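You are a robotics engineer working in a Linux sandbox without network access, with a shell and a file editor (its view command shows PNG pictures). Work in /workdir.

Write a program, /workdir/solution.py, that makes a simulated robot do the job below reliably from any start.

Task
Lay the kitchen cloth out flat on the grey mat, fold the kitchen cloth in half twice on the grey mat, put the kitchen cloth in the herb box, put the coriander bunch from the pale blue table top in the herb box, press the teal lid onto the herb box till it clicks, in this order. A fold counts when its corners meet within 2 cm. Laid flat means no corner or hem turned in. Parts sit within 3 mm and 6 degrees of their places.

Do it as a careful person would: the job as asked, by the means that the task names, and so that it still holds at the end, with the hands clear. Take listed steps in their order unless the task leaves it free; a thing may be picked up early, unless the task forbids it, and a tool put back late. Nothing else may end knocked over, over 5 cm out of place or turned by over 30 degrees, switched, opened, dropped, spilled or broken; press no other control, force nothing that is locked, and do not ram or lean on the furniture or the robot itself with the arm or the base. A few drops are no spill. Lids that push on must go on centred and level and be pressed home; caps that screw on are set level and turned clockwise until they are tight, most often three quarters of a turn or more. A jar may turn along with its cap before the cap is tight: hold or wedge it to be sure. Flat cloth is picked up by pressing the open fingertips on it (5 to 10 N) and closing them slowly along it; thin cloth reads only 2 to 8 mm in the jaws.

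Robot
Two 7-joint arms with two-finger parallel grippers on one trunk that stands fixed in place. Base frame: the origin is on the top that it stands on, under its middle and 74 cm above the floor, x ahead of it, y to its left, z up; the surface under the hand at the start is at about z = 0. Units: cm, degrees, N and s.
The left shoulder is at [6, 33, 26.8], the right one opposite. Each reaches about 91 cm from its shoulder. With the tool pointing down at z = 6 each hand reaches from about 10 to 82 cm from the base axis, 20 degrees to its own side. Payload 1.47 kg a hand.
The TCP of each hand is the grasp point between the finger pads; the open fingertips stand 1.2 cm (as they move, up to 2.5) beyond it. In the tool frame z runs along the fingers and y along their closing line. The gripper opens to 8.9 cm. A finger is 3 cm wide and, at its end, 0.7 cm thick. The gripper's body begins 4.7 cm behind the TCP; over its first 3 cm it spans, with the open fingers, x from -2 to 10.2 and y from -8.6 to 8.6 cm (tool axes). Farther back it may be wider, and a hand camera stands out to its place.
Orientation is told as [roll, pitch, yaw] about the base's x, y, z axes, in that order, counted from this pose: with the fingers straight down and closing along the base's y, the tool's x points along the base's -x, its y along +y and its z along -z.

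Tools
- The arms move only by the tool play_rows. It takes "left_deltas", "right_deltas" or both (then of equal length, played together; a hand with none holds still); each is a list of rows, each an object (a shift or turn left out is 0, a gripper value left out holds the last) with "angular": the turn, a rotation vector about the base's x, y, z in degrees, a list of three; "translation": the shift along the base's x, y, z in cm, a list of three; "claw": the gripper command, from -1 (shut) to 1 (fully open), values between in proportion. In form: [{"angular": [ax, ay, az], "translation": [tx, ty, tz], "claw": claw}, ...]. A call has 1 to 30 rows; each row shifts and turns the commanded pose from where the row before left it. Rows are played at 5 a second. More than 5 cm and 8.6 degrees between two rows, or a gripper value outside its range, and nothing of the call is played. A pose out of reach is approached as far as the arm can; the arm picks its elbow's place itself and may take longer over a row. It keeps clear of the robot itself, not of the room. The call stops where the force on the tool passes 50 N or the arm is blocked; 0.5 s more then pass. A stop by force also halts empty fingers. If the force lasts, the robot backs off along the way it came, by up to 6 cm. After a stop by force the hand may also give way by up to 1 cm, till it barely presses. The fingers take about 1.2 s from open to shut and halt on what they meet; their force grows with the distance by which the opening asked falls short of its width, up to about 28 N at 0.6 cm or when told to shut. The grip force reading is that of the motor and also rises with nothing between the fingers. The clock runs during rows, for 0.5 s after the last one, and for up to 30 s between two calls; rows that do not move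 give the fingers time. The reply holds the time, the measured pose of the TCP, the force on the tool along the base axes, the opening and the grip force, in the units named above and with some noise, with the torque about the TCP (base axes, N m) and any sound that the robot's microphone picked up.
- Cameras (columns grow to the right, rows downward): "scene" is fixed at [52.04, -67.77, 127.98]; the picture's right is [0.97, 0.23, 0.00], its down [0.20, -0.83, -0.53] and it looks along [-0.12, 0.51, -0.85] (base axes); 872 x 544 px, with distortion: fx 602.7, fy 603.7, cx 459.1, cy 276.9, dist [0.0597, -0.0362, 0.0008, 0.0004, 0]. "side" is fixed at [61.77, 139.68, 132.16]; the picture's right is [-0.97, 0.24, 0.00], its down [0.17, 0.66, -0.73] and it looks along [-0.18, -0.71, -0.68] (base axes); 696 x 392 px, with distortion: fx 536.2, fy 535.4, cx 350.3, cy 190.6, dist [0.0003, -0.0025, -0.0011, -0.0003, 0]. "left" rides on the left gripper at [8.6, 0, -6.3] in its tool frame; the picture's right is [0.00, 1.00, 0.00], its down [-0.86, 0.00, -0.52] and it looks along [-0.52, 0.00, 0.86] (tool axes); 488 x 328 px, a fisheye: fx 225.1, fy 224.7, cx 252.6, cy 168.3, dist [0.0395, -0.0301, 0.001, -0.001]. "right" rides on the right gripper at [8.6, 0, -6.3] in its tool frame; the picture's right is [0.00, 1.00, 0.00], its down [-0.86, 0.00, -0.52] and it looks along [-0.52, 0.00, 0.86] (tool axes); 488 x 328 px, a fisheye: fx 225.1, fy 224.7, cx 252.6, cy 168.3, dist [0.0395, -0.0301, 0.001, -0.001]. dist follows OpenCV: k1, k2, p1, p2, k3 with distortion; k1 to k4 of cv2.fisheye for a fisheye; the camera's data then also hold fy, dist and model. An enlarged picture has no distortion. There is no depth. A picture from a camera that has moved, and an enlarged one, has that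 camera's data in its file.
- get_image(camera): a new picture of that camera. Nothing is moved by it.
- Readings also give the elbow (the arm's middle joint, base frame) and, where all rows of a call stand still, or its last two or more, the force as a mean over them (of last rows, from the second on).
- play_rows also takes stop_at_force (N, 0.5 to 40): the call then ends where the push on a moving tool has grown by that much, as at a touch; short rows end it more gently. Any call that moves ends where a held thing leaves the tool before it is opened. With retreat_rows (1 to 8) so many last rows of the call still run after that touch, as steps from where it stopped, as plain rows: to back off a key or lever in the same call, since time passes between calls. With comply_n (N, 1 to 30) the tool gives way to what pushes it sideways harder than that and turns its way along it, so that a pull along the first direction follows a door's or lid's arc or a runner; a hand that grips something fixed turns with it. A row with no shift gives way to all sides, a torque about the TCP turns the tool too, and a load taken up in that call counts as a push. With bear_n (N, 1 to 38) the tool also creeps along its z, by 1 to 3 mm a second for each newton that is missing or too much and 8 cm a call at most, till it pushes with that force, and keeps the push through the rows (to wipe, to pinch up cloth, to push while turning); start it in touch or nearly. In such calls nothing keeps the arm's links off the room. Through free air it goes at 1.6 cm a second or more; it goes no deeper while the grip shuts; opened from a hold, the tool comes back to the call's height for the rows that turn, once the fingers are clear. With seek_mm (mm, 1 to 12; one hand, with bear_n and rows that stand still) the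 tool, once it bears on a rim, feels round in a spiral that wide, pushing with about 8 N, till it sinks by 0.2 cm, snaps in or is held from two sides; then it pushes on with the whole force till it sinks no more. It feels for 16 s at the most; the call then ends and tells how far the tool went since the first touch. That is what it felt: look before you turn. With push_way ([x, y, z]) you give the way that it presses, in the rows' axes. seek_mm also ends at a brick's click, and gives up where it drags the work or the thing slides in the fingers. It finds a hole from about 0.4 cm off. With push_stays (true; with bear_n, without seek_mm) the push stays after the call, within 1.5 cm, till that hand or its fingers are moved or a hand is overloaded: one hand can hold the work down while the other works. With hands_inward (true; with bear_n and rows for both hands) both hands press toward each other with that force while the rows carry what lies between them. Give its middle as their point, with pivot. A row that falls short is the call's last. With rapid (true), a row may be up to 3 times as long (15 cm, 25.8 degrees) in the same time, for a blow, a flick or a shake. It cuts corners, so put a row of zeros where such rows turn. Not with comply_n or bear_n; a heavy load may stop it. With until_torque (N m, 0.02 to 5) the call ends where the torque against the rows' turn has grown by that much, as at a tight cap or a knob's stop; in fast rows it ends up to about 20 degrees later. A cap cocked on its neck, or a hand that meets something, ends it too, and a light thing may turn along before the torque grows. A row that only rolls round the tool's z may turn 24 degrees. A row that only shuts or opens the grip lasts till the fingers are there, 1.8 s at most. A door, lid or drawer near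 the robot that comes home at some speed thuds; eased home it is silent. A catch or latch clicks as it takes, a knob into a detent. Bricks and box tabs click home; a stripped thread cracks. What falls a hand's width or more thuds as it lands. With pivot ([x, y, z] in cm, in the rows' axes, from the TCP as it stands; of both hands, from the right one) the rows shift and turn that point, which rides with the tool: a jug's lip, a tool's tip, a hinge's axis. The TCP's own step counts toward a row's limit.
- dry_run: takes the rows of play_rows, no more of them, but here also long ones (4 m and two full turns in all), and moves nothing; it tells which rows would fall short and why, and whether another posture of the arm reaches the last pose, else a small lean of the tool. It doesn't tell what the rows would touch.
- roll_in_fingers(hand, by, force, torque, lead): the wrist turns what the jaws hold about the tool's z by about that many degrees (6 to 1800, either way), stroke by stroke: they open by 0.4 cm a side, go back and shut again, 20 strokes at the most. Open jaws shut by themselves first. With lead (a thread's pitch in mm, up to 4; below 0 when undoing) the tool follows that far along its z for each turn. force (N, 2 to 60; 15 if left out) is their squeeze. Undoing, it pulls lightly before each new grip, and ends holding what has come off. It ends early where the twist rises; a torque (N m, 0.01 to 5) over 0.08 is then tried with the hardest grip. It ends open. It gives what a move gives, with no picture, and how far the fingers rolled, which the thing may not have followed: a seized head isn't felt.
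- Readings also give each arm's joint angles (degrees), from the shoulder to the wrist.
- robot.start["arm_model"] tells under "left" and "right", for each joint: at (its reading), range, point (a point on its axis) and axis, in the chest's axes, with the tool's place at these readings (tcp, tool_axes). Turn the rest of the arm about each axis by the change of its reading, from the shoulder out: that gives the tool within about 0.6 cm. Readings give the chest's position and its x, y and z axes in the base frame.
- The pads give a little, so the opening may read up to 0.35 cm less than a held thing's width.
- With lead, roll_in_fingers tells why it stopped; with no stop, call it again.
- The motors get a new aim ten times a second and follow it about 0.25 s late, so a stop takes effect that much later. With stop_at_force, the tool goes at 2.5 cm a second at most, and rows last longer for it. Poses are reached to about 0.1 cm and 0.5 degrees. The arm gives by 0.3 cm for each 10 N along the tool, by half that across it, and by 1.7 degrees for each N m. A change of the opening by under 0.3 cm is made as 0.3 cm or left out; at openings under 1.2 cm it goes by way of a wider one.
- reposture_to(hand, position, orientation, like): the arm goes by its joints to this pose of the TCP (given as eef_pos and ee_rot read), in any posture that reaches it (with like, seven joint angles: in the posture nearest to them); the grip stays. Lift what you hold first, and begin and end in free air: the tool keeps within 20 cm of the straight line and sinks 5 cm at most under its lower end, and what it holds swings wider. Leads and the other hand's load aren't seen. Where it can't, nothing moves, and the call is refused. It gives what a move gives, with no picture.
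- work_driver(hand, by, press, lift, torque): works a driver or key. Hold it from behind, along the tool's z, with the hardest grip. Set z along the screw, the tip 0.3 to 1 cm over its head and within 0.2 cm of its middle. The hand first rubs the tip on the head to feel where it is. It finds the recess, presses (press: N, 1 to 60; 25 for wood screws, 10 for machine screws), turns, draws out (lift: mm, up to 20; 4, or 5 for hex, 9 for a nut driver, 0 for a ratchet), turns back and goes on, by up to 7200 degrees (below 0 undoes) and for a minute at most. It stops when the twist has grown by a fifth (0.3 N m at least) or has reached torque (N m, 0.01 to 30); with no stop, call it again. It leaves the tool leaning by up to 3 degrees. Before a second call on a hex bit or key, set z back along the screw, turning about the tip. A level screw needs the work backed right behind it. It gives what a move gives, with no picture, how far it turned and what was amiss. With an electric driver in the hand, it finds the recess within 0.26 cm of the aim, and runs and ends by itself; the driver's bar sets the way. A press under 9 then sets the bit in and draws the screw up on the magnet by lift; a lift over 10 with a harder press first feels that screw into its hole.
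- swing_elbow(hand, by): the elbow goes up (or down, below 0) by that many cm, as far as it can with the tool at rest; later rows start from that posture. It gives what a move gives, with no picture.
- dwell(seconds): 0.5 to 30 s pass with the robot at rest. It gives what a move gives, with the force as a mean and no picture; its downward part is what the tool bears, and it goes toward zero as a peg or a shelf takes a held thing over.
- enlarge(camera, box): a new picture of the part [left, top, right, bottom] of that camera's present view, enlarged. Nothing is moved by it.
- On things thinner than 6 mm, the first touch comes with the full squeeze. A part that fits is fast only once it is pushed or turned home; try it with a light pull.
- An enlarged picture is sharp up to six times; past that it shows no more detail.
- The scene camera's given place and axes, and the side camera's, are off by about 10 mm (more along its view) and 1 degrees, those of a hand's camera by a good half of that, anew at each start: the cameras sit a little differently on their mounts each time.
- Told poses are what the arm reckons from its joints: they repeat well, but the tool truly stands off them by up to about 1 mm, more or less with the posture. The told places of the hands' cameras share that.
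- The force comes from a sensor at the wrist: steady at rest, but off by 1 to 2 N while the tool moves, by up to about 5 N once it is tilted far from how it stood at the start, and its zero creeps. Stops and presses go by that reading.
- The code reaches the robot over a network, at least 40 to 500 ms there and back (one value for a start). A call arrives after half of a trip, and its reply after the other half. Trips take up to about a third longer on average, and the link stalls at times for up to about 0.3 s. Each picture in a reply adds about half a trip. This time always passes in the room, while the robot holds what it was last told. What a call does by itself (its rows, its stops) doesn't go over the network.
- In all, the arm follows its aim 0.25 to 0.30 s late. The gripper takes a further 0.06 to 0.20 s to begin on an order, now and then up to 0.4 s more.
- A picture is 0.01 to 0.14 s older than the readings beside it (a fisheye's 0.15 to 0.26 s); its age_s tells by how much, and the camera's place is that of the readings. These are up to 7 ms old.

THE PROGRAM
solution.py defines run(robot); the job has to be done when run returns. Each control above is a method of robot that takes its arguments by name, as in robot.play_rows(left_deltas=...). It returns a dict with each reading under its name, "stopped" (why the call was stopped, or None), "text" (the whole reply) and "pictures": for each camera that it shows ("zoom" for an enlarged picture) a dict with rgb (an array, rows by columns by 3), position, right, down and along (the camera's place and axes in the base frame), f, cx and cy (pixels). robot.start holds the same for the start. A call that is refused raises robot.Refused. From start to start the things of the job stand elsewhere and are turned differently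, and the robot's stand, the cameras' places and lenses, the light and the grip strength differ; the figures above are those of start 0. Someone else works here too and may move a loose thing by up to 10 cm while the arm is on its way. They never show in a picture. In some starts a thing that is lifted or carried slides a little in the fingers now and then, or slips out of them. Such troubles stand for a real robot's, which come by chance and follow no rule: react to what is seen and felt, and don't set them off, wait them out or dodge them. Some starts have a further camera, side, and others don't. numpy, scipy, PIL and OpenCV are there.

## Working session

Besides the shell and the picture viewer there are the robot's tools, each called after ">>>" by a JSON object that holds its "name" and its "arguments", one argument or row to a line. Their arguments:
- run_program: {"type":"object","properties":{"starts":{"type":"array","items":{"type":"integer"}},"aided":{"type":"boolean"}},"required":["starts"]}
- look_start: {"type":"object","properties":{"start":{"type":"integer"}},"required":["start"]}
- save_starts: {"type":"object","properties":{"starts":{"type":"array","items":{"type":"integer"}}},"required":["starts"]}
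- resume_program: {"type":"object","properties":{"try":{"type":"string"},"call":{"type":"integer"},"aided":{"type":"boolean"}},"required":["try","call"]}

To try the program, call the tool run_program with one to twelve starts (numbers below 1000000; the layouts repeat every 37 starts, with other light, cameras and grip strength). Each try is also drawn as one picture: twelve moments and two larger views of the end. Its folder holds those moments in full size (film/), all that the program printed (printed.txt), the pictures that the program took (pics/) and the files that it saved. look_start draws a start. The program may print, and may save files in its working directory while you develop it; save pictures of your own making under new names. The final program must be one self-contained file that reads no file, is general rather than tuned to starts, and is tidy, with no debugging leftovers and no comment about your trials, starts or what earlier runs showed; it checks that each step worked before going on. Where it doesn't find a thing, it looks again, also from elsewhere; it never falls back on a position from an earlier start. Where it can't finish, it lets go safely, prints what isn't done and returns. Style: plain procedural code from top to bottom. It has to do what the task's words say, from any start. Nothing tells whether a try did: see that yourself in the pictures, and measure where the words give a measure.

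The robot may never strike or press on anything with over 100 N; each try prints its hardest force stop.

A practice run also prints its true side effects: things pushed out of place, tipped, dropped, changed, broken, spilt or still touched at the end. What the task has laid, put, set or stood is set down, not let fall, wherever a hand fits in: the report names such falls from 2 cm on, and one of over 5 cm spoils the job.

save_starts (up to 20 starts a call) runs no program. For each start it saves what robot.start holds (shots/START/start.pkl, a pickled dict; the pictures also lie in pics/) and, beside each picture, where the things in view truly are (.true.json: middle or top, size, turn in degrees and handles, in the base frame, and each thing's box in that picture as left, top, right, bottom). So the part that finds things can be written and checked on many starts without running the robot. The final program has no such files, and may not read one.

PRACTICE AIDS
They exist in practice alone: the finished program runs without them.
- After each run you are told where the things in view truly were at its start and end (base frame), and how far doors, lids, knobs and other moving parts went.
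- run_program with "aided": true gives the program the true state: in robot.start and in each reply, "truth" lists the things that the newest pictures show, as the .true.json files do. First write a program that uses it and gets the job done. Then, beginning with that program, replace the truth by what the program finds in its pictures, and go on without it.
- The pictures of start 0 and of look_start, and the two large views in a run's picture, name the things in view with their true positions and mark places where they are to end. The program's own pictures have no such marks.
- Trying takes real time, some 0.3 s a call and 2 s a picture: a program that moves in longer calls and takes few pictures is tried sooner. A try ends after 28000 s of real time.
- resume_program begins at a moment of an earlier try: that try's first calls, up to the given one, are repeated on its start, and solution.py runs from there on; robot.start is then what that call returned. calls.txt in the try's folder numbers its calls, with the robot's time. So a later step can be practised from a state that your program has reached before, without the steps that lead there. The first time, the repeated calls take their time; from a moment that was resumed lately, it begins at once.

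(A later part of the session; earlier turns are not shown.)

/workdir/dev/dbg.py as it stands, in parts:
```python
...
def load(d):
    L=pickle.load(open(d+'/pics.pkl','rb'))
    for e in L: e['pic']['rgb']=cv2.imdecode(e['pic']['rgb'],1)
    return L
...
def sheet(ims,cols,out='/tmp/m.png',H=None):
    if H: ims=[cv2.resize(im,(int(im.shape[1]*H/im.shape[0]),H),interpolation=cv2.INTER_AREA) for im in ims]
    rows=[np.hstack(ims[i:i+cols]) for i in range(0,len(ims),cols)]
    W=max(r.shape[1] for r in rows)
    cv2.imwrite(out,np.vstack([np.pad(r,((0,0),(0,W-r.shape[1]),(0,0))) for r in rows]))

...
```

```bash
cd /workdir; cat dev/cloth.py
```

```text
from core import *

CLOTH_SIZE = (32.2, 25.0)
TIP_DEPTH = 2.5


def cloth_mask(view):
    rgb = cv2.GaussianBlur(view["rgb"], (0, 0), 0.08 / view["step"] + 0.3)
    light, warm, red = tones(rgb)
    plain = view["seen"] & (warm < 0.35) & (light > 4)
    warm, red = warm - np.percentile(warm[plain], 75), red - np.percentile(red[plain], 75)
    checks = (red > 0.62) & view["seen"] & (light > 3.4)
    near = ndimage.distance_transform_edt(~checks) * view["step"] < 3.6
    mask = (warm > 0.33) & (red > 0.08) & near & view["seen"]
    size = int(0.3 / view["step"]) * 2 + 1
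    disc = cv2.getStructuringElement(cv2.MORPH_ELLIPSE, (size, size))
    mask = cv2.morphologyEx(cv2.morphologyEx(mask.astype(np.uint8), cv2.MORPH_CLOSE, disc), cv2.MORPH_OPEN, disc)
    labels, count = ndimage.label(mask)
    if not count:
        return None
    index = np.arange(1, count + 1)
    mix = np.minimum(ndimage.sum(checks, labels, index), ndimage.sum(red < 0.5, labels, index))
    if mix.max() * view["step"] ** 2 < 8:
        return None
    return ndimage.binary_fill_holes(labels == index[mix.argmax()])


def outline_of(view, mask):
    """The mask's outline as world points 0.1 cm apart, counter-clockwise."""
    contours, _ = cv2.findContours(mask.astype(np.uint8), cv2.RETR_EXTERNAL, cv2.CHAIN_APPROX_NONE)
    pixels = max(contours, key=len)[:, 0]
    points = ndimage.gaussian_filter1d(view["xy"][pixels[:, 1], pixels[:, 0]], 1.5, axis=0, mode="wrap")
    if cv2.contourArea(points.astype(np.float32), oriented=True) < 0:
        points = points[::-1]
    run = np.r_[0, np.cumsum(np.linalg.norm(np.diff(points, axis=0), axis=1))]
    return np.stack([np.interp(np.arange(0, run[-1], 0.1), run, column) for column in points.T], axis=1)


def cross(a, b):
    return a[..., 0] * b[..., 1] - a[..., 1] * b[..., 0]


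def find_tips(view, mask, outline):
    """The outline's convex tips; 'clean' tells how much each looks like one bare corner of the cloth."""
    ahead, behind = np.roll(outline, -25, axis=0) - outline, np.roll(outline, 25, axis=0) - outline
    opening = np.degrees(np.arctan2(cross(ahead, behind), np.sum(ahead * behind, axis=1))) % 360
    peaks = np.flatnonzero((opening < 145) & (opening == ndimage.minimum_filter1d(opening, 35, mode="wrap")))
    red = ndimage.gaussian_filter(tones(view["rgb"])[2], 0.2 / view["step"])
    slope = np.gradient(red, axis=0) + 1j * np.gradient(red, axis=1)
    inside = ndimage.distance_transform_edt(mask) * view["step"] > 0.55
    tips = []
    for peak in peaks:
        sides, rough = [], 0.0
        for way in (1, -1):
            points = outline[(peak + way * np.arange(6, 42)) % len(outline)]
            _, spread, axes = np.linalg.svd(points - points.mean(axis=0), full_matrices=False)
            sides.append(axes[0] * np.sign(axes[0] @ (points[-1] - points[0])))
            rough = max(rough, spread[1] / 6)
        angle = (heading(sides[1]) - heading(sides[0])) % 360
        inward = towards(heading(sides[0]) + angle / 2)
        patch = slope[inside & (np.linalg.norm(view["xy"] - outline[peak], axis=-1) < 6)]
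        grain = np.sum(patch ** 4 / (np.abs(patch) ** 2 + 1e-12)) / (np.sum(np.abs(patch) ** 2) + 1e-9)
        aligned = -np.real(grain * np.exp(-4j * np.radians(heading(inward))))
        clean = np.clip(aligned / 0.6, 0, 1) * np.exp(-((angle - 87) / 28) ** 2 - (rough / 0.25) ** 2)
        tips.append({"at": outline[peak], "inward": inward, "sides": sides, "angle": angle, "clean": clean,
                     "aligned": aligned, "rough": rough})
    return tips


def read_cloth(view):
    mask = cloth_mask(view)
    if mask is None:
        return None
    outline = outline_of(view, mask)
    centre, size, angle = cv2.minAreaRect(outline.astype(np.float32))
    if size[0] < size[1]:
        size, angle = size[::-1], angle + 90
    whole = not np.any(ndimage.binary_dilation(mask, iterations=3) & ~ndimage.binary_erosion(view["seen"]))
    return {"view": view, "mask": mask, "outline": outline, "tips": find_tips(view, mask, outline), "whole": whole,
            "area": mask.sum() * view["step"] ** 2, "centre": np.array(centre), "size": np.array(size), "angle": angle}


def fit_rectangle(outline, centre, angle, size):
    """The rectangle that follows most of an outline, and how far the outline stays from each of its corners."""
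    def misfit(values):
        local = (outline[::4] - values[:2]) @ frame_of(values[2]).T
        return np.max(np.abs(local) - values[3:] / 2, axis=1)

    values = optimize.least_squares(misfit, np.r_[centre, angle, size], loss="cauchy", f_scale=0.25).x
    corners = values[:2] + (np.array([[1, 1], [-1, 1], [-1, -1], [1, -1]]) * values[3:] / 2) @ frame_of(values[2])
    gaps = np.linalg.norm(outline[None] - corners[:, None], axis=2).min(axis=1)
    return {"centre": values[:2], "angle": values[2], "size": values[3:], "corners": corners, "gaps": gaps,
            "bulge": np.max(np.abs(misfit(values)))}


def cloth_places(pictures):
    """Where wide pictures show the cloth."""
    shapes = [read_cloth(top_view(corrected(picture), picture["position"], 55, 1.0, 0.25)) for picture in pictures]
    return [shape["centre"] for shape in shapes if shape]


def see_cloth(guess, half=26.0, z=0.6):
    """The cloth's shape as seen from above; the search widens if it is not where it was expected."""
    middle = now["mat"]["centre"]
    elsewhere = [middle, middle + [-8, 32], middle + [-8, -20]]
    for _ in range(7):
        picture = corrected(look("left", guess, half, z))
        shape = read_cloth(top_view(picture, guess, half, z, 0.12))
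        if shape and shape["whole"]:
            return dict(shape, box=fit_rectangle(shape["outline"], shape["centre"], shape["angle"], shape["size"]))
        places = cloth_places([shoot("left")]) or [elsewhere[0]]
        guess, half, elsewhere = places[0], 27.0, elsewhere[1:] + elsewhere[:1]
    raise Trouble("the cloth is not to be seen")


def ground_at(xy):
    mat = now["mat"]
    return MAT_Z * np.all(np.abs((xy - mat["centre"]) @ frame_of(mat["angle"]).T) < mat["size"] / 2)


def grip_pose(hand, xy, yaw, period=180.0):
    """The pose in which the fingertips are just over the cloth at this place."""
    pose = aim(hand, xy, 3.3, yaw, period=period)
    axes = axes_of(pose)
    pose[:3] = np.r_[xy, ground_at(xy) + 0.45 + 1.5 * abs(axes[2, 0])] - TIP_DEPTH * axes[:, 2]
    return pose


def pinch(grips, width, force=10.0):
    """Press the open fingertips on the cloth and close them along it; tells whether each hand holds it."""
    above = {hand: raised(pose, pose[2] + 3) for hand, pose in grips.items()}
    if travel(above, width=width) or move({hand: [pose] for hand, pose in grips.items()}, speed=8):
        return False
    play({hand: [STILL] * 2 for hand in grips}, bear_n=force)
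    closing = [{"claw": claw_for(step), "translation": [0, 0, 0.001]} for step in np.linspace(width, 0, 6)[1:]]
    play({hand: closing + [STILL] for hand in grips}, bear_n=force)
    return holding(grips)


def holding(hands):
    return all(width_of(hand) > 0.14 for hand in hands)


def let_go(hands, width=4.0):
    """Lower what the hands hold to the table, open them and draw them back along the fingers."""
    poses = {hand: pose_of(hand) for hand in hands}
    if any(pose[2] > 5 and width_of(hand) > 0.05 for hand, pose in poses.items()):
        middle = now["mat"]["centre"]
        shift = middle - np.mean([pose[:2] for pose in poses.values()], axis=0)
        move({hand: [aim(hand, pose[:2] + shift, min(pose[2], 14), pose[3]), aim(hand, pose[:2] + shift, 5, pose[3])]
              for hand, pose in poses.items()}, speed=15)
    set_jaws(hands, width)
    poses = {hand: pose_of(hand) for hand in hands}
    move({hand: [np.r_[pose[:3] - 7 * axes_of(pose)[:, 2], pose[3:]]] for hand, pose in poses.items()})


def tip_grip(tip, depth):
    return tip["at"] + depth * tip["inward"]


def trail_cloth(shape, tried):
    """Lift the cloth by one tip and trail it out over the mat, so that a corner comes to lie at the far end."""
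    def cost(tip):
        pose = grip_pose("left", tip_grip(tip, 3), heading(tip["inward"]))
        again = sum(np.linalg.norm(tip["at"] - place) < 3 for place in tried)
        return strain("left", pose) + 1.5 * again + tip["angle"] / 150 - tip["clean"] - np.linalg.norm(
            tip["at"] - shape["centre"]) / 12

    tip = min(shape["tips"], key=cost)
    tried.append(tip["at"])
    grip = grip_pose("left", tip_grip(tip, 3), heading(tip["inward"]))
    if not pinch({"left": grip}, 5.0):
        let_go(["left"])
        return shape["centre"]
    middle = now["mat"]["centre"]
    start, end = np.array([31.0, middle[1] + 26]), np.array([37.0, middle[1] - 14])
    top = aim("left", (grip[:2] + start) / 2, 36, grip[3])
    if not move({"left": [aim("left", grip, 16, grip[3]), top, aim("left", start, 43, -180)]}):
        move({"left": [aim("left", start + share * (end - start), z, -180)
                       for share, z in ((0.2, 38), (0.9, 8), (1, 4))]}, speed=18)
    let_go(["left"])
    return middle


def edge_pairs(shape):
    """Pairs of tips worth holding with both hands, each with its merit and the length of cloth that would hang."""
    tips, pairs = shape["tips"], []
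    for first in tips:
        for second in tips:
            chord = second["at"] - first["at"]
            length = np.linalg.norm(chord)
            if length < 19:
                continue
            skew = min(abs(wrap(heading(side) - heading(chord))) for side in first["sides"])
            straight = first["clean"] * np.exp(-(skew / 13) ** 2) * (0.65 + 0.35 * second["clean"])
            for held, hanging, worth in ((*CLOTH_SIZE, 1.0), (*CLOTH_SIZE[::-1], 0.6)):
                merit = worth * straight * np.exp(-((length - held + 0.8) / 3) ** 2)
                pairs.append((merit, first, second, hanging))
            across = min(length / 36, 1) ** 2 * (0.1 + 0.12 * first["clean"] + 0.05 * second["clean"])
            pairs.append((across, first, second, CLOTH_SIZE[1]))
    return sorted(pairs, key=lambda pair: -pair[0])


def pair_poses(middle, gap, turn, z, yaws, lean=(0, 0)):
    """Poses of both hands, a gap apart on a line turned so far from the y axis."""
    half = gap / 2 * towards(90 + turn)
    return {"left": aim("left", middle + half, z, yaws["left"] + turn, lean),
            "right": aim("right", middle - half, z, yaws["right"] + turn, lean)}


def through(steps):
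    return {hand: [step[hand] for step in steps] for hand in HANDS}


def plan_lay(shape, tips, hanging, depth):
    """The easiest way to take two tips and lay the cloth out from them, with its cost."""
    mat, best = now["mat"]["centre"], {"cost": np.inf}
    for order in (tips, tips[::-1]):
        places = {hand: tip_grip(tip, depth) for hand, tip in zip(HANDS, order)}
        line, middle = places["left"] - places["right"], (places["left"] + places["right"]) / 2
        turn, gap = wrap(heading(line) - 90), np.linalg.norm(line)
        way = np.sign(cross(line, np.mean(shape["outline"], axis=0) - middle))
        end = np.array([mat[0] + 3.5 + way * (hanging / 2 - 0.7 * depth), mat[1]])
        start = end - [way * (hanging + 4), 0]
        for flips in ((0, 0), (0, 180), (180, 0), (180, 180)):
            grips = {hand: grip_pose(hand, places[hand], heading(tip["inward"]) + flip, 360)
                     for hand, tip, flip in zip(HANDS, order, flips)}
            yaws = {hand: grips[hand][3] - turn for hand in HANDS}
            lift = [pair_poses(middle + share * (start - middle), gap - 1, turn * (1 - share), z, yaws)
                    for share, z in ((0, 10), (0.2, 18), (0.5, hanging), (0.8, hanging + 3), (1, hanging + 3))]
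            paths = through([grips, *lift, pair_poses(end, gap, 0, 3.3, yaws)])
            cost = sum(strain(hand, path[0]) + 0.5 * strain(hand, path[-1]) for hand, path in paths.items())
            cost += abs(turn) / 150 + 3 * any(np.abs(np.diff(path, axis=0)[:, 3]).max() > 120 for path in paths.values())
            if cost < min(best["cost"], 3) and clearance(*paths.values()) > 1.5:
                best = {"cost": cost, "grips": grips, "lift": lift, "yaws": yaws, "start": start, "end": end,
                        "gap": gap, "hanging": hanging}
    return best


def stretch(middle, gap, z, yaws):
    """Draw the hands apart in small steps until the held edge is taut; gives the gap that just spans it."""
    def pull():
        return (force_on("right")[1] - force_on("left")[1]) / 2

    slack = pull()
    for _ in range(7):
        gap += 0.9
        if move(through([pair_poses(middle, gap, 0, z, yaws)]), speed=4) or not holding(HANDS):
            return None
        if pull() - slack > 0.7:
            return gap - 0.2 - (pull() - slack) / 3
    return gap


def lay_cloth(plan, width):
    """Hang the cloth from both hands and draw it down on to the mat; tells whether both kept their hold."""
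    start, end, yaws, z = plan["start"], plan["end"], plan["yaws"], plan["hanging"] + 3
    gap = (pinch(plan["grips"], width) and not move(through(plan["lift"]), speed=18) and holding(HANDS)
           and stretch(start, plan["gap"] - 1, z, yaws))
    if gap:
        way = unit(end - start)
        slope = ((start + 8 * way, z - 4.5), (end - 6 * way, 8), (end - 3 * way, 4.4), (end, 3.3))
        move(through([pair_poses(middle, gap, 0, height, yaws) for middle, height in slope]), speed=15)
    let_go(HANDS)
    return bool(gap)


def lies_flat(shape):
    box, mat = shape["box"], now["mat"]
    inside = np.abs((box["corners"] - mat["centre"]) @ frame_of(mat["angle"]).T) < mat["size"] / 2 + 0.5
    return (np.all(np.abs(box["size"] - CLOTH_SIZE) < 1.1) and box["gaps"].max() < 1.3 and box["bulge"] < 1.5
            and inside.all() and abs(wrap(box["angle"] - 90, 180)) < 20)


def flatten(guess):
    """Work the cloth out until it lies flat on the mat; gives its shape."""
    tried, widest, stalls = [], 0.0, 0
    for turn in range(14):
        shape = see_cloth(guess)
        if lies_flat(shape):
            return shape
        stalls = 0 if shape["area"] > widest + 15 else stalls + 1
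        widest, plan = max(widest, shape["area"]), None
        on_mat = np.linalg.norm(shape["centre"] - now["mat"]["centre"]) < 20
        if on_mat and (stalls < 3 or shape["area"] > 0.85 * np.prod(CLOTH_SIZE)):
            options = [(merit, plan_lay(shape, tips, hanging, 2.9)) for merit, *tips, hanging in edge_pairs(shape)[:8]]
            options = [(merit / (1 + plan["cost"] / 3), plan) for merit, plan in options if merit > 0.06]
            merit, plan = max(options, key=lambda option: option[0], default=(0, None))
            plan = plan if merit > 0 else None
        if plan:
            lay_cloth(plan, 4.2)
            guess = now["mat"]["centre"] + [3, 0]
        else:
            guess, widest = trail_cloth(shape, tried), 0.0
    raise Trouble("the cloth does not come to lie flat")
```

```bash
cd /workdir; cat dev/dbg.py dev/drive.py solution.py dev/shapes.py dev/exp.py
```

```text
import time,pickle,os,numpy as np,cv2,core
from core import *
LOG={}
def log(*a):
    with open('log.txt','a') as f: print(*a,file=f)
def r1(v): return np.round(np.array(v,float),1).tolist()
class Proxy:
    def __init__(s,robot):
        s.r=robot; s.start=robot.start; s.Refused=robot.Refused; s.n=0; s.last=robot.start; s.truth=robot.start.get('truth'); s.pics=[]; s.tag=''; s.t0=time.time()
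    def __getattr__(s,name):
        def f(**k):
            t=time.time(); r=getattr(s.r,name)(**k); s.n+=1
            if r.get('truth'): s.truth=r['truth']
            msg=f'{s.n} {name} w{time.time()-s.t0:.0f}'
            if 'time_s' in r:
                s.last=r; msg+=f" t{r['time_s']} "+' '.join(f'{a}={b}' for a,b in k.items() if not a.endswith('deltas') and a not in('position','orientation','like'))
                for h in HANDS:
                    if h+'_deltas' in k or k.get('hand')==h:
                        msg+=f"\n     {h[0]} n{len(k.get(h+'_deltas',[]))} {r1(r[h+'_eef_pos'])} {np.round(r[h+'_ee_rot']).astype(int).tolist()} F{r1(r[h+'_wrist_force'])} w{r[h+'_width']} q{np.round(r[h+'_joint angles']).astype(int).tolist()}"
                extra=[l for l in r['text'].split('\n') if not l.startswith(('time_s','left_','right_','chest','left joints','right joints'))]
                if r['stopped']: msg+='\n     STOP '+r['stopped'][:150]
                if extra: msg+='\n     '+' | '.join(extra)[:300]
                c=truth('kitchen cloth',r.get('truth') or [])
                if c: msg+=f"\n     cloth {c['own_corners']} {c['lies_open']} top{c['top_z']}"
            for cam,p in r.get('pictures',{}).items():
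                q=dict(p); q['rgb']=cv2.imencode('.png',p['rgb'])[1]
                s.pics.append(dict(n=s.n,tag=s.tag,camera=k.get('camera'),pic=q,truth=r.get('truth'),err=dict(now['camera_error']),reading={a:b for a,b in s.last.items() if a not in('pictures','text','truth')}))
                pickle.dump(s.pics,open('pics.pkl','wb')); msg+=' '+k.get('camera','')+' '+s.tag
            log(msg); return r
        return f
def truth(name,lst=None,key='centre'):
    for t in (now['robot'].truth if lst is None else lst):
        if t['name']==name and key in t: return t
def begin(robot):
    now["lenses"]={h:(robot.start.get("pictures",{}).get(h) or robot.get_image(camera=h)["pictures"][h]) for h in HANDS}; now["camera_error"]={h:np.zeros(6) for h in HANDS}
    p=Proxy(robot); now.update(robot=p,reading=robot.start,model=robot.start.get('arm_model') or pickle.load(open('/workdir/shots/0/start.pkl','rb'))['arm_model']); return p
def start_no(): return int(os.getcwd().split('start')[-1].split('_')[0])
def tag(t): now['robot'].tag=t; log('==',t)
def load(d):
    L=pickle.load(open(d+'/pics.pkl','rb'))
    for e in L: e['pic']['rgb']=cv2.imdecode(e['pic']['rgb'],1)
    return L
def draw(shape,extra=(),name=None,corners=None,scale=1.0):
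    v=shape['view']; im=np.ascontiguousarray(np.clip(v['rgb'],0,255).astype(np.uint8)[:,:,::-1]); im[~v['seen']]//=2
    k=scale*0.1/v['step']*0+scale*v['step']/0.1; im=cv2.resize(im,None,fx=k,fy=k); o=v['xy'][0,0]
    def px(p): q=((np.array(p[:2])-o)/v['step']+.5)*k; return int(q[1]),int(q[0])
    cv2.polylines(im,[np.array([px(p) for p in shape['outline'][::3]])],True,(0,255,0),1)
    for t in shape['tips']:
        cv2.line(im,px(t['at']),px(t['at']+1.5*t['inward']),(0,0,0),2)
        cv2.putText(im,'%d/%d'%(t['clean']*100,t['angle']),px(t["at"]-2*t["inward"]-[-.5,3]),0,.62,(255,255,255),2,cv2.LINE_AA)
    for p in extra: cv2.drawMarker(im,px(p),(255,0,255),cv2.MARKER_CROSS,24,3)
    for p in corners if corners is not None else []: cv2.circle(im,px(p),7,(255,0,0),3)
    cv2.putText(im,'%s A%d %.1fx%.1f'%(name,shape['area'],*shape['size']),(3,24),0,0.8,(0,255,255),2,cv2.LINE_AA)
    return im
def sheet(ims,cols,out='/tmp/m.png',H=None):
    if H: ims=[cv2.resize(im,(int(im.shape[1]*H/im.shape[0]),H),interpolation=cv2.INTER_AREA) for im in ims]
    rows=[np.hstack(ims[i:i+cols]) for i in range(0,len(ims),cols)]
    W=max(r.shape[1] for r in rows)
    cv2.imwrite(out,np.vstack([np.pad(r,((0,0),(0,W-r.shape[1]),(0,0))) for r in rows]))

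def hook(mod,name,after=None,before=None):
    f=getattr(mod,name)
    def g(*a,**k):
        if before: before(*a,**k)
        r=f(*a,**k)
        if after: after(r,*a,**k)
        return r
    import sys
    for m in list(sys.modules.values()):
        if getattr(m,'__file__',None) and '/workdir/' in m.__file__ and getattr(m,name,None) is f: setattr(m,name,g)
from dbg import *
import cloth,traceback
from cloth import *
S={'n':0,'shape':None,'line':[]}
def tr(): return truth('kitchen cloth') if now['robot'].truth else None
def save(extra=()):
    sh=S['shape']; T=S['T']
    im=draw(sh,extra,'%d.%d %s'%(start_no(),S['n'],T['lies_open'] if T else ''),T['own_corners'] if T else None)
    cv2.imwrite('shape%02d.png'%S['n'],cv2.resize(im,(520,520))[::-1,::-1][::-1,::-1])
def seen(r,*a,**k):
    S['n']+=1; S['shape']=r; S['T']=T=tr(); save(); b=r['box']
    log('SEEN',S['n'],'area %.0f'%r['area'],r1(b['size']),'gaps',r1(b['gaps']),'bulge %.1f'%b['bulge'],r1(b['centre']),'%.1f'%b['angle'],T and (T['lies_open'],T['top_z'],T['own_corners']))
    S['line'].append('%.0f'%(r['area']/8.05))
def pinching(g,*a,**k): save([p[:2] for p in g.values()]); S['line'].append('p%d'%len(g))
def pinched(r,g,*a,**k):
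    log('PINCH',r,[width_of(h) for h in g])
    if not r: S['line'].append('MISS')
def laid(r,*a,**k):
    if not r: S['line'].append('LOST')
def install():
    hook(cloth,'see_cloth',seen); hook(cloth,'pinch',pinched,pinching); hook(cloth,'lay_cloth',laid)
def finish():
    print(' '.join(S['line']),'t',now['reading']['time_s'],'calls',now['robot'].n)
import sys; sys.path.insert(0,'/workdir/dev')
from drive import *
def run(robot):
    robot=begin(robot); install()
    try:
        pics=survey(); m=now['mat']; t=truth('grey mat',robot.start['truth'],'top')['top']
        print('mat',np.round(m['centre']-t[:2],2),np.round(m['size'],2),'%.2f %.3f'%(m['angle'],m['misfit']))
        sh=cloth.flatten(cloth_places(pics)[0]); print('FLAT',tr()['lies_open'],tr()['top_z'])
    except Trouble as e: print('TROUBLE',e)
    except Exception: print(traceback.format_exc()[-500:])
    finish()
import sys,glob,cv2,numpy as np
# shapes.py run H [starts] [slice]
pre,H=sys.argv[1],int(sys.argv[2]); st=sys.argv[3].split(',') if len(sys.argv)>3 and sys.argv[3] else None
sl=eval('slice(%s)'%sys.argv[4]) if len(sys.argv)>4 else slice(0,7)
rows=[]
for d in sorted(sum([glob.glob(f'/workdir/runs/{q}_start*') for q in pre.split('+')],[]),key=lambda d:int(d.split('start')[-1])):
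    if st and d.split('start')[-1] not in st: continue
    ims=[cv2.resize(cv2.imread(f),(H,H),interpolation=cv2.INTER_AREA) for f in sorted(glob.glob(d+'/shape*.png'))[sl]]
    if ims: rows.append(np.hstack(ims))
W=max(r.shape[1] for r in rows)
rows=[np.pad(r,((0,0),(0,W-r.shape[1]),(0,0))) for r in rows]
k=max(1,1900//W); rows+=[rows[0]*0]*(-len(rows)%k)
cv2.imwrite('/tmp/m.png',np.vstack([np.hstack(rows[i:i+k]) for i in range(0,len(rows),k)]))
from dbg import *
from cloth import *
def oc(): return np.array(truth('kitchen cloth')['own_corners'])
STILL={'translation':[0,0,0]}
def widths(hs): return [now['reading'][h+'_width'] for h in hs]
def pinch(g,width,force=6.5):
    if len(g)==2 and gap_between(*[arm_balls(h,g[h]) for h in HANDS])<0: raise Trouble('close')
    move({h:[np.r_[pose_of(h)[:2],max(12,pose_of(h)[2]),pose_of(h)[3:]],np.r_[p[:2],10,p[3:]],p] for h,p in g.items()},widths={h:width for h in g})
    play({h:[STILL]*3+[{'claw':claw_for(w),'translation':[0,0,0.001]} for w in np.linspace(width,0,5)[1:]]+[STILL] for h in g},bear_n=force)
    return widths(g)
def report(name,*a):
    T=truth('kitchen cloth'); print(name,*a,T['lies_open'],T['top_z'],oc().tolist())
def look(name,xy=(40,18),half=20):
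    L,R=pose_of('left'),pose_of('right')
    move({'left':[aim('left',L[:2],max(12,L[2]),L[3]),view_pose('left',xy,38)],'right':[aim('right',R[:2],max(12,R[2]),R[3]),aim('right',[38,-10],22,-180)]})
    tag(name); shoot('left',xy,half); report(name)
def variant():
    import fcntl
    with open('/tmp/variant.txt','a+') as f:
        fcntl.flock(f,fcntl.LOCK_EX); f.seek(0); n=len(f.read()); f.write('x')
    return n
def gaps():
    c=oc(); return [round(float(np.linalg.norm(c[i]-c[j])),1) for i,j in((0,1),(3,2),(0,3),(1,2))]
def scoop(edge,inw,deep,width,force=6.5,z=3.1,yaws=None):
    g={h:aim(h,edge[h]+(deep-width/2)*inw[h],z,heading(inw[h])+90,period=180) for h in edge}
    if yaws: g={h:aim(h,g[h][:2],z,yaws[h],period=360) for h in g}
    if len(g)==2 and gap_between(*[arm_balls(h,g[h]) for h in HANDS])<0: raise Trouble('close')
    move({h:[np.r_[pose_of(h)[:2],max(12,pose_of(h)[2]),pose_of(h)[3:]],np.r_[p[:2],10,p[3:]],p] for h,p in g.items()},widths={h:width for h in g})
    rows={h:[STILL]*3+[{'claw':claw_for(w),'translation':[*(inw[h]*width/8),0]} for w in np.linspace(width,0,5)[1:]]+[STILL] for h in g}
    play(rows,bear_n=force)
    w=widths(g); log('scoop',w,oc().tolist())
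    if min(w)<0.12: print('missed',w); raise Trouble('missed')
    return w
def side(name):
    tag(name); now['robot'].enlarge(camera='scene',box=[290,130,610,370])
def close(name,hs=HANDS):
    tag(name)
    for h in hs: now['robot'].enlarge(camera=h,box=[192,170,312,290])
def goto(g,width=None,z=12):
    move({h:[np.r_[pose_of(h)[:2],max(z,pose_of(h)[2]),pose_of(h)[3:]],np.r_[p[:2],z,p[3:]],p] for h,p in g.items()},widths=None if width is None else {h:width for h in g})
def hold(h,xy,yaw=-180,force=10):
    goto({h:aim(h,xy,3.3,yaw)},0); play({h:[STILL]*3},bear_n=force,push_stays=True)
def wipe(h,a,b,force,z=3.2):
    a,b=np.array(a,float),np.array(b,float)
    goto({h:aim(h,a,z,heading(b-a)+90,period=180)},0); n=int(np.linalg.norm(b-a)/1.2)+1
    play({h:[STILL]*3+[{'translation':[*((b-a)/n),0]}]*n},bear_n=force)
def pinch2(g,width,force=10,shift=None):
    if len(g)==2 and gap_between(*[arm_balls(h,g[h]) for h in HANDS])<0: raise Trouble('close')
    goto(g,width); play({h:[STILL]*2 for h in g},bear_n=force)
    play({h:[{'claw':claw_for(w),'translation':[*(shift[h]/5),0] if shift else [0,0,0.001]} for w in np.linspace(width,0,6)[1:]]+[STILL] for h in g},bear_n=force)
    w=widths(g); log('pinch',w,oc().tolist())
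    if min(w)<0.15: print('missed',w); raise Trouble('missed')
    return w
def lowview(name,xy,yaw,h='right',d=16):
    p=aim(h,np.array(xy)+d*towards(yaw),9,yaw,-50*towards(yaw)); goto({h:p},8.9,16); tag(name); shoot(h,xy,9,1)
def spread():
    c=oc(); return round(max(np.linalg.norm(a-b) for a in c for b in c),1),round(max(np.linalg.norm((a-b)[:2]) for a in c for b in c),1)
def look(name,xy=(40,18),half=20):
    L,R=pose_of('left'),pose_of('right')
    move({'left':[np.r_[L[:2],max(14,L[2]),L[3:]],aim('left',L[:2]+[0,3],24,L[3])],'right':[np.r_[R[:2],max(14,R[2]),R[3:]],aim('right',[36,-20],30,-180)]})
    move({'left':[view_pose('left',xy,38)]})
    tag(name); shoot('left',xy,half); report(name)
def spread():
    c=oc(); return '%.1f %.1f'%(max(np.linalg.norm(a-b) for a in c for b in c),max(np.linalg.norm((a-b)[:2]) for a in c for b in c))
```

```bash
cd /workdir; cat dev/show.py dev/last.py; ls runs/031_start1; head -60 runs/031_start1/log.txt | cut -c1-220; python - <<'E'
import sys; sys.path.insert(0,'dev')
from dbg import *
L=load('runs/031_start1')
for e in L[:9]:
    p=e['pic']; print(e['n'],e['camera'],p['rgb'].shape,{k:(np.round(v,2).tolist() if k!='rgb' and not isinstance(v,str) else v) for k,v in p.items() if k!='rgb'})
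E
```

```text
import sys; sys.path.insert(0,'/workdir/dev')
from dbg import *
import glob
# show.py runprefix tags(comma) cols height
pre,tags,cols,H=sys.argv[1],sys.argv[2].split(','),int(sys.argv[3]),int(sys.argv[4])
starts=sys.argv[5].split(',') if len(sys.argv)>5 else None
ims=[]
for d in sorted(sum([glob.glob(f'/workdir/runs/{q}_start*') for q in pre.split('+')],[]),key=lambda d:(int(d.split('start')[-1].split('_')[0]),d)):
    if starts and d.split('start')[-1] not in starts: continue
    if not os.path.exists(d+'/pics.pkl'): continue
    for e in load(d):
        if 'all' in tags or e['tag'] in tags:
            im=np.ascontiguousarray(e['pic']['rgb'][:,:,::-1]); s=H/im.shape[0]
            im=cv2.resize(im,None,fx=s,fy=s,interpolation=cv2.INTER_AREA if s<1 else cv2.INTER_CUBIC)[:H]
            c=truth('kitchen cloth',e['truth'] or [])
            if c:
                for k,p in enumerate(project(e['pic'],c['own_corners'])*s):
                    if np.abs(p).max()<5000: cv2.circle(im,(int(p[0]),int(p[1])),4,(255,0,0),1)
            cv2.putText(im,f"{d.split('start')[-1]} {e['tag']} {e['n']}",(3,14),0,0.45,(0,255,255),1,cv2.LINE_AA); ims.append(im)
rows=[np.hstack(ims[i:i+cols]) for i in range(0,len(ims),cols)]
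W=max(r.shape[1] for r in rows)
cv2.imwrite('/tmp/m.png',np.vstack([np.pad(r,((0,0),(0,W-r.shape[1]),(0,0))) for r in rows]))
import sys,glob,os,subprocess
# last.py N tags cols H : show the last N run numbers
nums=sorted({os.path.basename(d)[:3] for d in glob.glob('/workdir/runs/*')})[-int(sys.argv[1]):]
os.execv(sys.executable,[sys.executable,'/workdir/dev/show.py','+'.join(nums)]+sys.argv[2:])
calls.txt
film
film.png
log.txt
pics
pics.pkl
printed.txt
shape01.png
shape02.png
shape03.png
shape04.png
shape05.png
shape06.png
shape07.png
shape08.png
shape09.png
shape10.png
shape11.png
shape12.png
shape13.png
shape14.png
solution.py
1 reposture_to w3 t4.4 hand=left
     l n0 [40.1, 41.9, 45.0] [0, 20, -180] F[-1.1, -0.1, -0.3] w8.89 q[-18, -36, -1, 118, 6, 79, -18]
     cloth [[19.0, 33.5, 0.1], [29.5, 37.1, 1.5], [22.2, 51.3, 1.1], [11.4, 42.3, 0.1]] 0.25 top7.3
2 reposture_to w6 t8.8 hand=right
     r n0 [40.0, -10.0, 45.0] [0, 20, 180] F[-0.2, 0.1, -0.1] w8.89 q[35, -23, 5, 108, -11, 79, 40]
     cloth [[19.0, 33.5, 0.1], [29.5, 37.1, 1.5], [22.2, 51.3, 1.1], [11.4, 42.3, 0.1]] 0.25 top7.3
3 get_image w8 left 
4 get_image w10 right 
5 play_rows w21 t18.0 
     l n22 [40.0, 11.6, 27.6] [0, 15, 38] F[0.4, 0.9, -0.5] w8.89 q[22, -9, 3, 119, 14, 78, -122]
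     r n22 [36.0, -28.5, 32.9] [0, 0, -180] F[-0.2, 0.1, -0.2] w8.89 q[30, -36, -15, 131, -9, 84, 18]
     cloth [[19.0, 33.5, 0.1], [29.5, 37.1, 1.5], [22.2, 51.3, 1.1], [11.4, 42.3, 0.1]] 0.25 top7.3
6 enlarge w23 left 
7 play_rows w26 t22.0 
     l n15 [29.8, 12.0, 29.7] [0, 15, 139] F[-0.8, 0.8, -0.2] w8.89 q[9, -50, 24, 146, 23, 68, -21]
     r n15 [36.1, -28.4, 33.1] [0, 0, 180] F[0.0, 0.0, 0.2] w8.89 q[30, -36, -15, 131, -9, 84, 18]
     cloth [[19.0, 33.5, 0.1], [29.5, 37.1, 1.5], [22.2, 51.3, 1.1], [11.4, 42.3, 0.1]] 0.25 top7.3
8 enlarge w28 left 
9 play_rows w31 t26.1 
     l n15 [31.3, 1.8, 23.7] [0, 15, -121] F[-0.3, -0.7, 0.1] w8.89 q[-33, -49, 72, 122, 32, 79, 83]
     r n15 [35.9, -28.4, 32.9] [0, 0, 180] F[0.1, -0.1, -0.1] w8.89 q[30, -36, -15, 131, -9, 84, 18]
     cloth [[19.0, 33.5, 0.1], [29.5, 37.1, 1.5], [22.2, 51.3, 1.1], [11.4, 42.3, 0.1]] 0.25 top7.3
10 enlarge w33 left 
11 play_rows w36 t29.7 
     l n9 [36.0, 43.3, 33.1] [0, 0, 180] F[-0.1, -0.1, 0.1] w8.89 q[-22, -31, 2, 128, 1, 83, -20]
     r n9 [30.2, 12.1, 27.7] [0, 15, 134] F[0.2, 0.4, 0.2] w8.89 q[40, 13, 32, 94, -20, 82, 121]
     cloth [[19.0, 33.5, 0.1], [29.5, 37.1, 1.5], [22.2, 51.3, 1.1], [11.4, 42.3, 0.1]] 0.25 top7.3
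12 enlarge w37 right 
13 play_rows w42 t34.5 
     l n15 [36.0, 43.7, 33.0] [0, 0, -180] F[-0.2, 0.0, 0.3] w8.89 q[-22, -32, 2, 129, 1, 82, -20]
     r n15 [30.9, 2.1, 29.6] [0, 15, -125] F[-0.5, -0.2, -0.2] w8.89 q[40, -21, 13, 131, 6, 55, -5]
     cloth [[19.0, 33.5, 0.1], [29.5, 37.1, 1.5], [22.2, 51.3, 1.1], [11.4, 42.3, 0.1]] 0.25 top7.3
14 enlarge w44 right 
15 play_rows w47 t38.6 
     l n15 [36.0, 43.6, 33.0] [0, 0, -180] F[-0.2, 0.0, -0.1] w8.89 q[-22, -32, 2, 129, 1, 82, -20]
     r n15 [40.8, 4.7, 23.7] [0, 15, -25] F[-0.3, -0.2, -0.1] w8.89 q[39, 12, 3, 100, 14, 74, -118]
     cloth [[19.0, 33.5, 0.1], [29.5, 37.1, 1.5], [22.2, 51.3, 1.1], [11.4, 42.3, 0.1]] 0.25 top7.3
16 enlarge w48 right 
17 play_rows w54 t45.2 
     l n21 [15.4, 51.7, 29.6] [0, 15, 180] F[-0.8, -0.1, 0.0] w8.89 q[-35, -70, -25, 151, -13, 86, -47]
     r n21 [35.9, -28.7, 32.9] [0, 0, 180] F[0.2, -0.1, 0.1] w8.89 q[12, -34, -3, 131, -2, 84, 10]
     cloth [[19.0, 33.5, 0.1], [29.5, 37.1, 1.5], [22.2, 51.3, 1.1], [11.4, 42.3, 0.1]] 0.25 top7.3
18 enlarge w56 left 
SEEN 1 area 202 [16.8, 13.9] gaps [5.7, 0.0, 0.7, 1.4] bulge 4.2 [17.7, 43.4] 169.4 (0.25, 7.3, [[19.0, 33.5, 0.1], [29.5, 37.1, 1.5], [22.2, 51.3, 1.1], [11.4, 42.3, 0.1]])
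19 play_rows w59 t47.8 
     l n6 [24.5, 46.6, 6.0] [2, -2, 172] F[0.1, -0.1, -0.6] w4.99 q[-22, -28, -19, 173, -14, 38, -35]
     cloth [[18.8, 33.6, 0.1], [29.5, 37.2, 1.8], [22.3, 51.6, 1.2], [11.0, 42.3, 0.1]] 0.25 top4.8
20 play_rows w61 t48.9 
     l n2 [24.7, 46.7, 3.0] [2, -2, 172] F[-0.1, 0.3, 0.7] w4.99 q[-21, -19, -20, 174, -14, 27, -35]
     cloth [[18.5, 33.8, 0.1], [29.5, 37.0, 1.6], [22.3, 51.1, 0.6], [11.7, 40.7, 0.1]] 0.26 top4.6
21 play_rows w64 t50.1 bear_n=10.0
     l n2 [24.8, 46.7, 2.7] [2, -2, 172] F[-1.6, 0.4, 8.1] w5.03 q[-21, -18, -20, 174, -14, 26, -35]
     cloth [[18.5, 33.9, 0.1], [29.2, 37.2, 2.1], [22.4, 51.2, 0.4], [11.9, 40.4, 0.1]] 0.25 top4.6
22 play_rows w77 t53.6 bear_n=10.0
     l n6 [24.8, 46.8, 3.0] [2, -2, 172] F[0.6, -0.7, 10.5] w0.47 q[-21, -18, -19, 174, -14, 27, -34]
     cloth [[18.6, 34.2, 0.1], [29.8, 38.3, 0.3], [23.0, 49.2, 1.1], [13.8, 38.8, 0.1]] 0.25 top4.4
PINCH True [0.47]
23 play_rows w89 t56.5 
     l n10 [30.8, 33.2, 42.6] [0, 0, -180] F[0.0, 0.0, -0.4] w0.39 q[-15, -40, 8, 118, 5, 102, -8]
     cloth [[28.4, 28.0, 15.3], [29.0, 32.9, 20.6], [29.0, 35.3, 39.3], [26.4, 28.2, 27.3]] 0.12 top42.2
3 left (328, 488, 3) {'position': [46.04, 41.94, 53.95], 'right': [0.0, -1.0, -0.0], 'down': [-0.98, -0.0, 0.2], 'along': [-0.2, 0.0, -0.98], 'f': 225.1, 'cx': 252.6, 'cy': 168.3, 'fy': 224.7, 'dist': [0.04, -0.03, 0.0, -0.0], 'model': 'fisheye', 'age_s': 0.19}
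4 right (328, 488, 3) {'position': [45.98, -10.12, 53.82], 'right': [-0.0, -1.0, -0.0], 'down': [-0.98, -0.0, 0.2], 'along': [-0.2, 0.0, -0.98], 'f': 225.1, 'cx': 252.6, 'cy': 168.3, 'fy': 224.7, 'dist': [0.04, -0.03, 0.0, -0.0], 'model': 'fisheye', 'age_s': 0.22}
6 left (488, 488, 3) {'position': [34.84, 7.48, 36.06], 'right': [-0.62, 0.79, -0.0], 'down': [0.76, 0.59, 0.27], 'along': [0.22, 0.17, -0.96], 'f': 218.0, 'cx': 245.3, 'cy': 316.7, 'age_s': 0.17}
8 left (488, 488, 3) {'position': [34.88, 7.5, 38.12], 'right': [-0.66, -0.75, 0.0], 'down': [-0.72, 0.64, 0.28], 'along': [-0.21, 0.19, -0.96], 'f': 233.2, 'cx': 246.6, 'cy': 324.6, 'age_s': 0.2}
10 left (488, 488, 3) {'position': [34.84, 7.4, 32.09], 'right': [0.85, -0.52, 0.0], 'down': [-0.5, -0.82, 0.27], 'along': [-0.14, -0.23, -0.96], 'f': 189.8, 'cx': 245.4, 'cy': 302.7, 'age_s': 0.19}
12 right (488, 488, 3) {'position': [34.96, 7.16, 35.95], 'right': [-0.72, -0.7, 0.0], 'down': [-0.67, 0.69, 0.28], 'along': [-0.2, 0.2, -0.96], 'f': 219.1, 'cx': 246.6, 'cy': 317.1, 'age_s': 0.23}
14 right (488, 488, 3) {'position': [34.79, 7.49, 37.93], 'right': [0.82, -0.58, -0.0], 'down': [-0.56, -0.78, 0.28], 'along': [-0.16, -0.22, -0.96], 'f': 233.2, 'cx': 241.5, 'cy': 323.8, 'age_s': 0.22}
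16 right (488, 488, 3) {'position': [34.81, 7.44, 31.97], 'right': [0.43, 0.9, -0.0], 'down': [0.87, -0.41, 0.27], 'along': [0.24, -0.12, -0.96], 'f': 188.8, 'cx': 246.8, 'cy': 302.1, 'age_s': 0.24}
18 left (488, 488, 3) {'position': [22.16, 51.6, 37.95], 'right': [-0.01, -1.0, -0.0], 'down': [-0.96, 0.01, 0.28], 'along': [-0.28, 0.0, -0.96], 'f': 250.4, 'cx': 231.4, 'cy': 331.7, 'age_s': 0.18}
```

```bash
cd /workdir; python - <<'E'
import sys; sys.path.insert(0,'dev')
from dbg import *
ims=[]
for s in (1,15,16):
    L=load(f'runs/031_start{s}')
    for e in L[2:8]:
        im=e['pic']['rgb'][:,:,::-1]; ims.append(cv2.resize(im,(320,300)))
sheet(ims,6)
E
```

```text
(no output)
```

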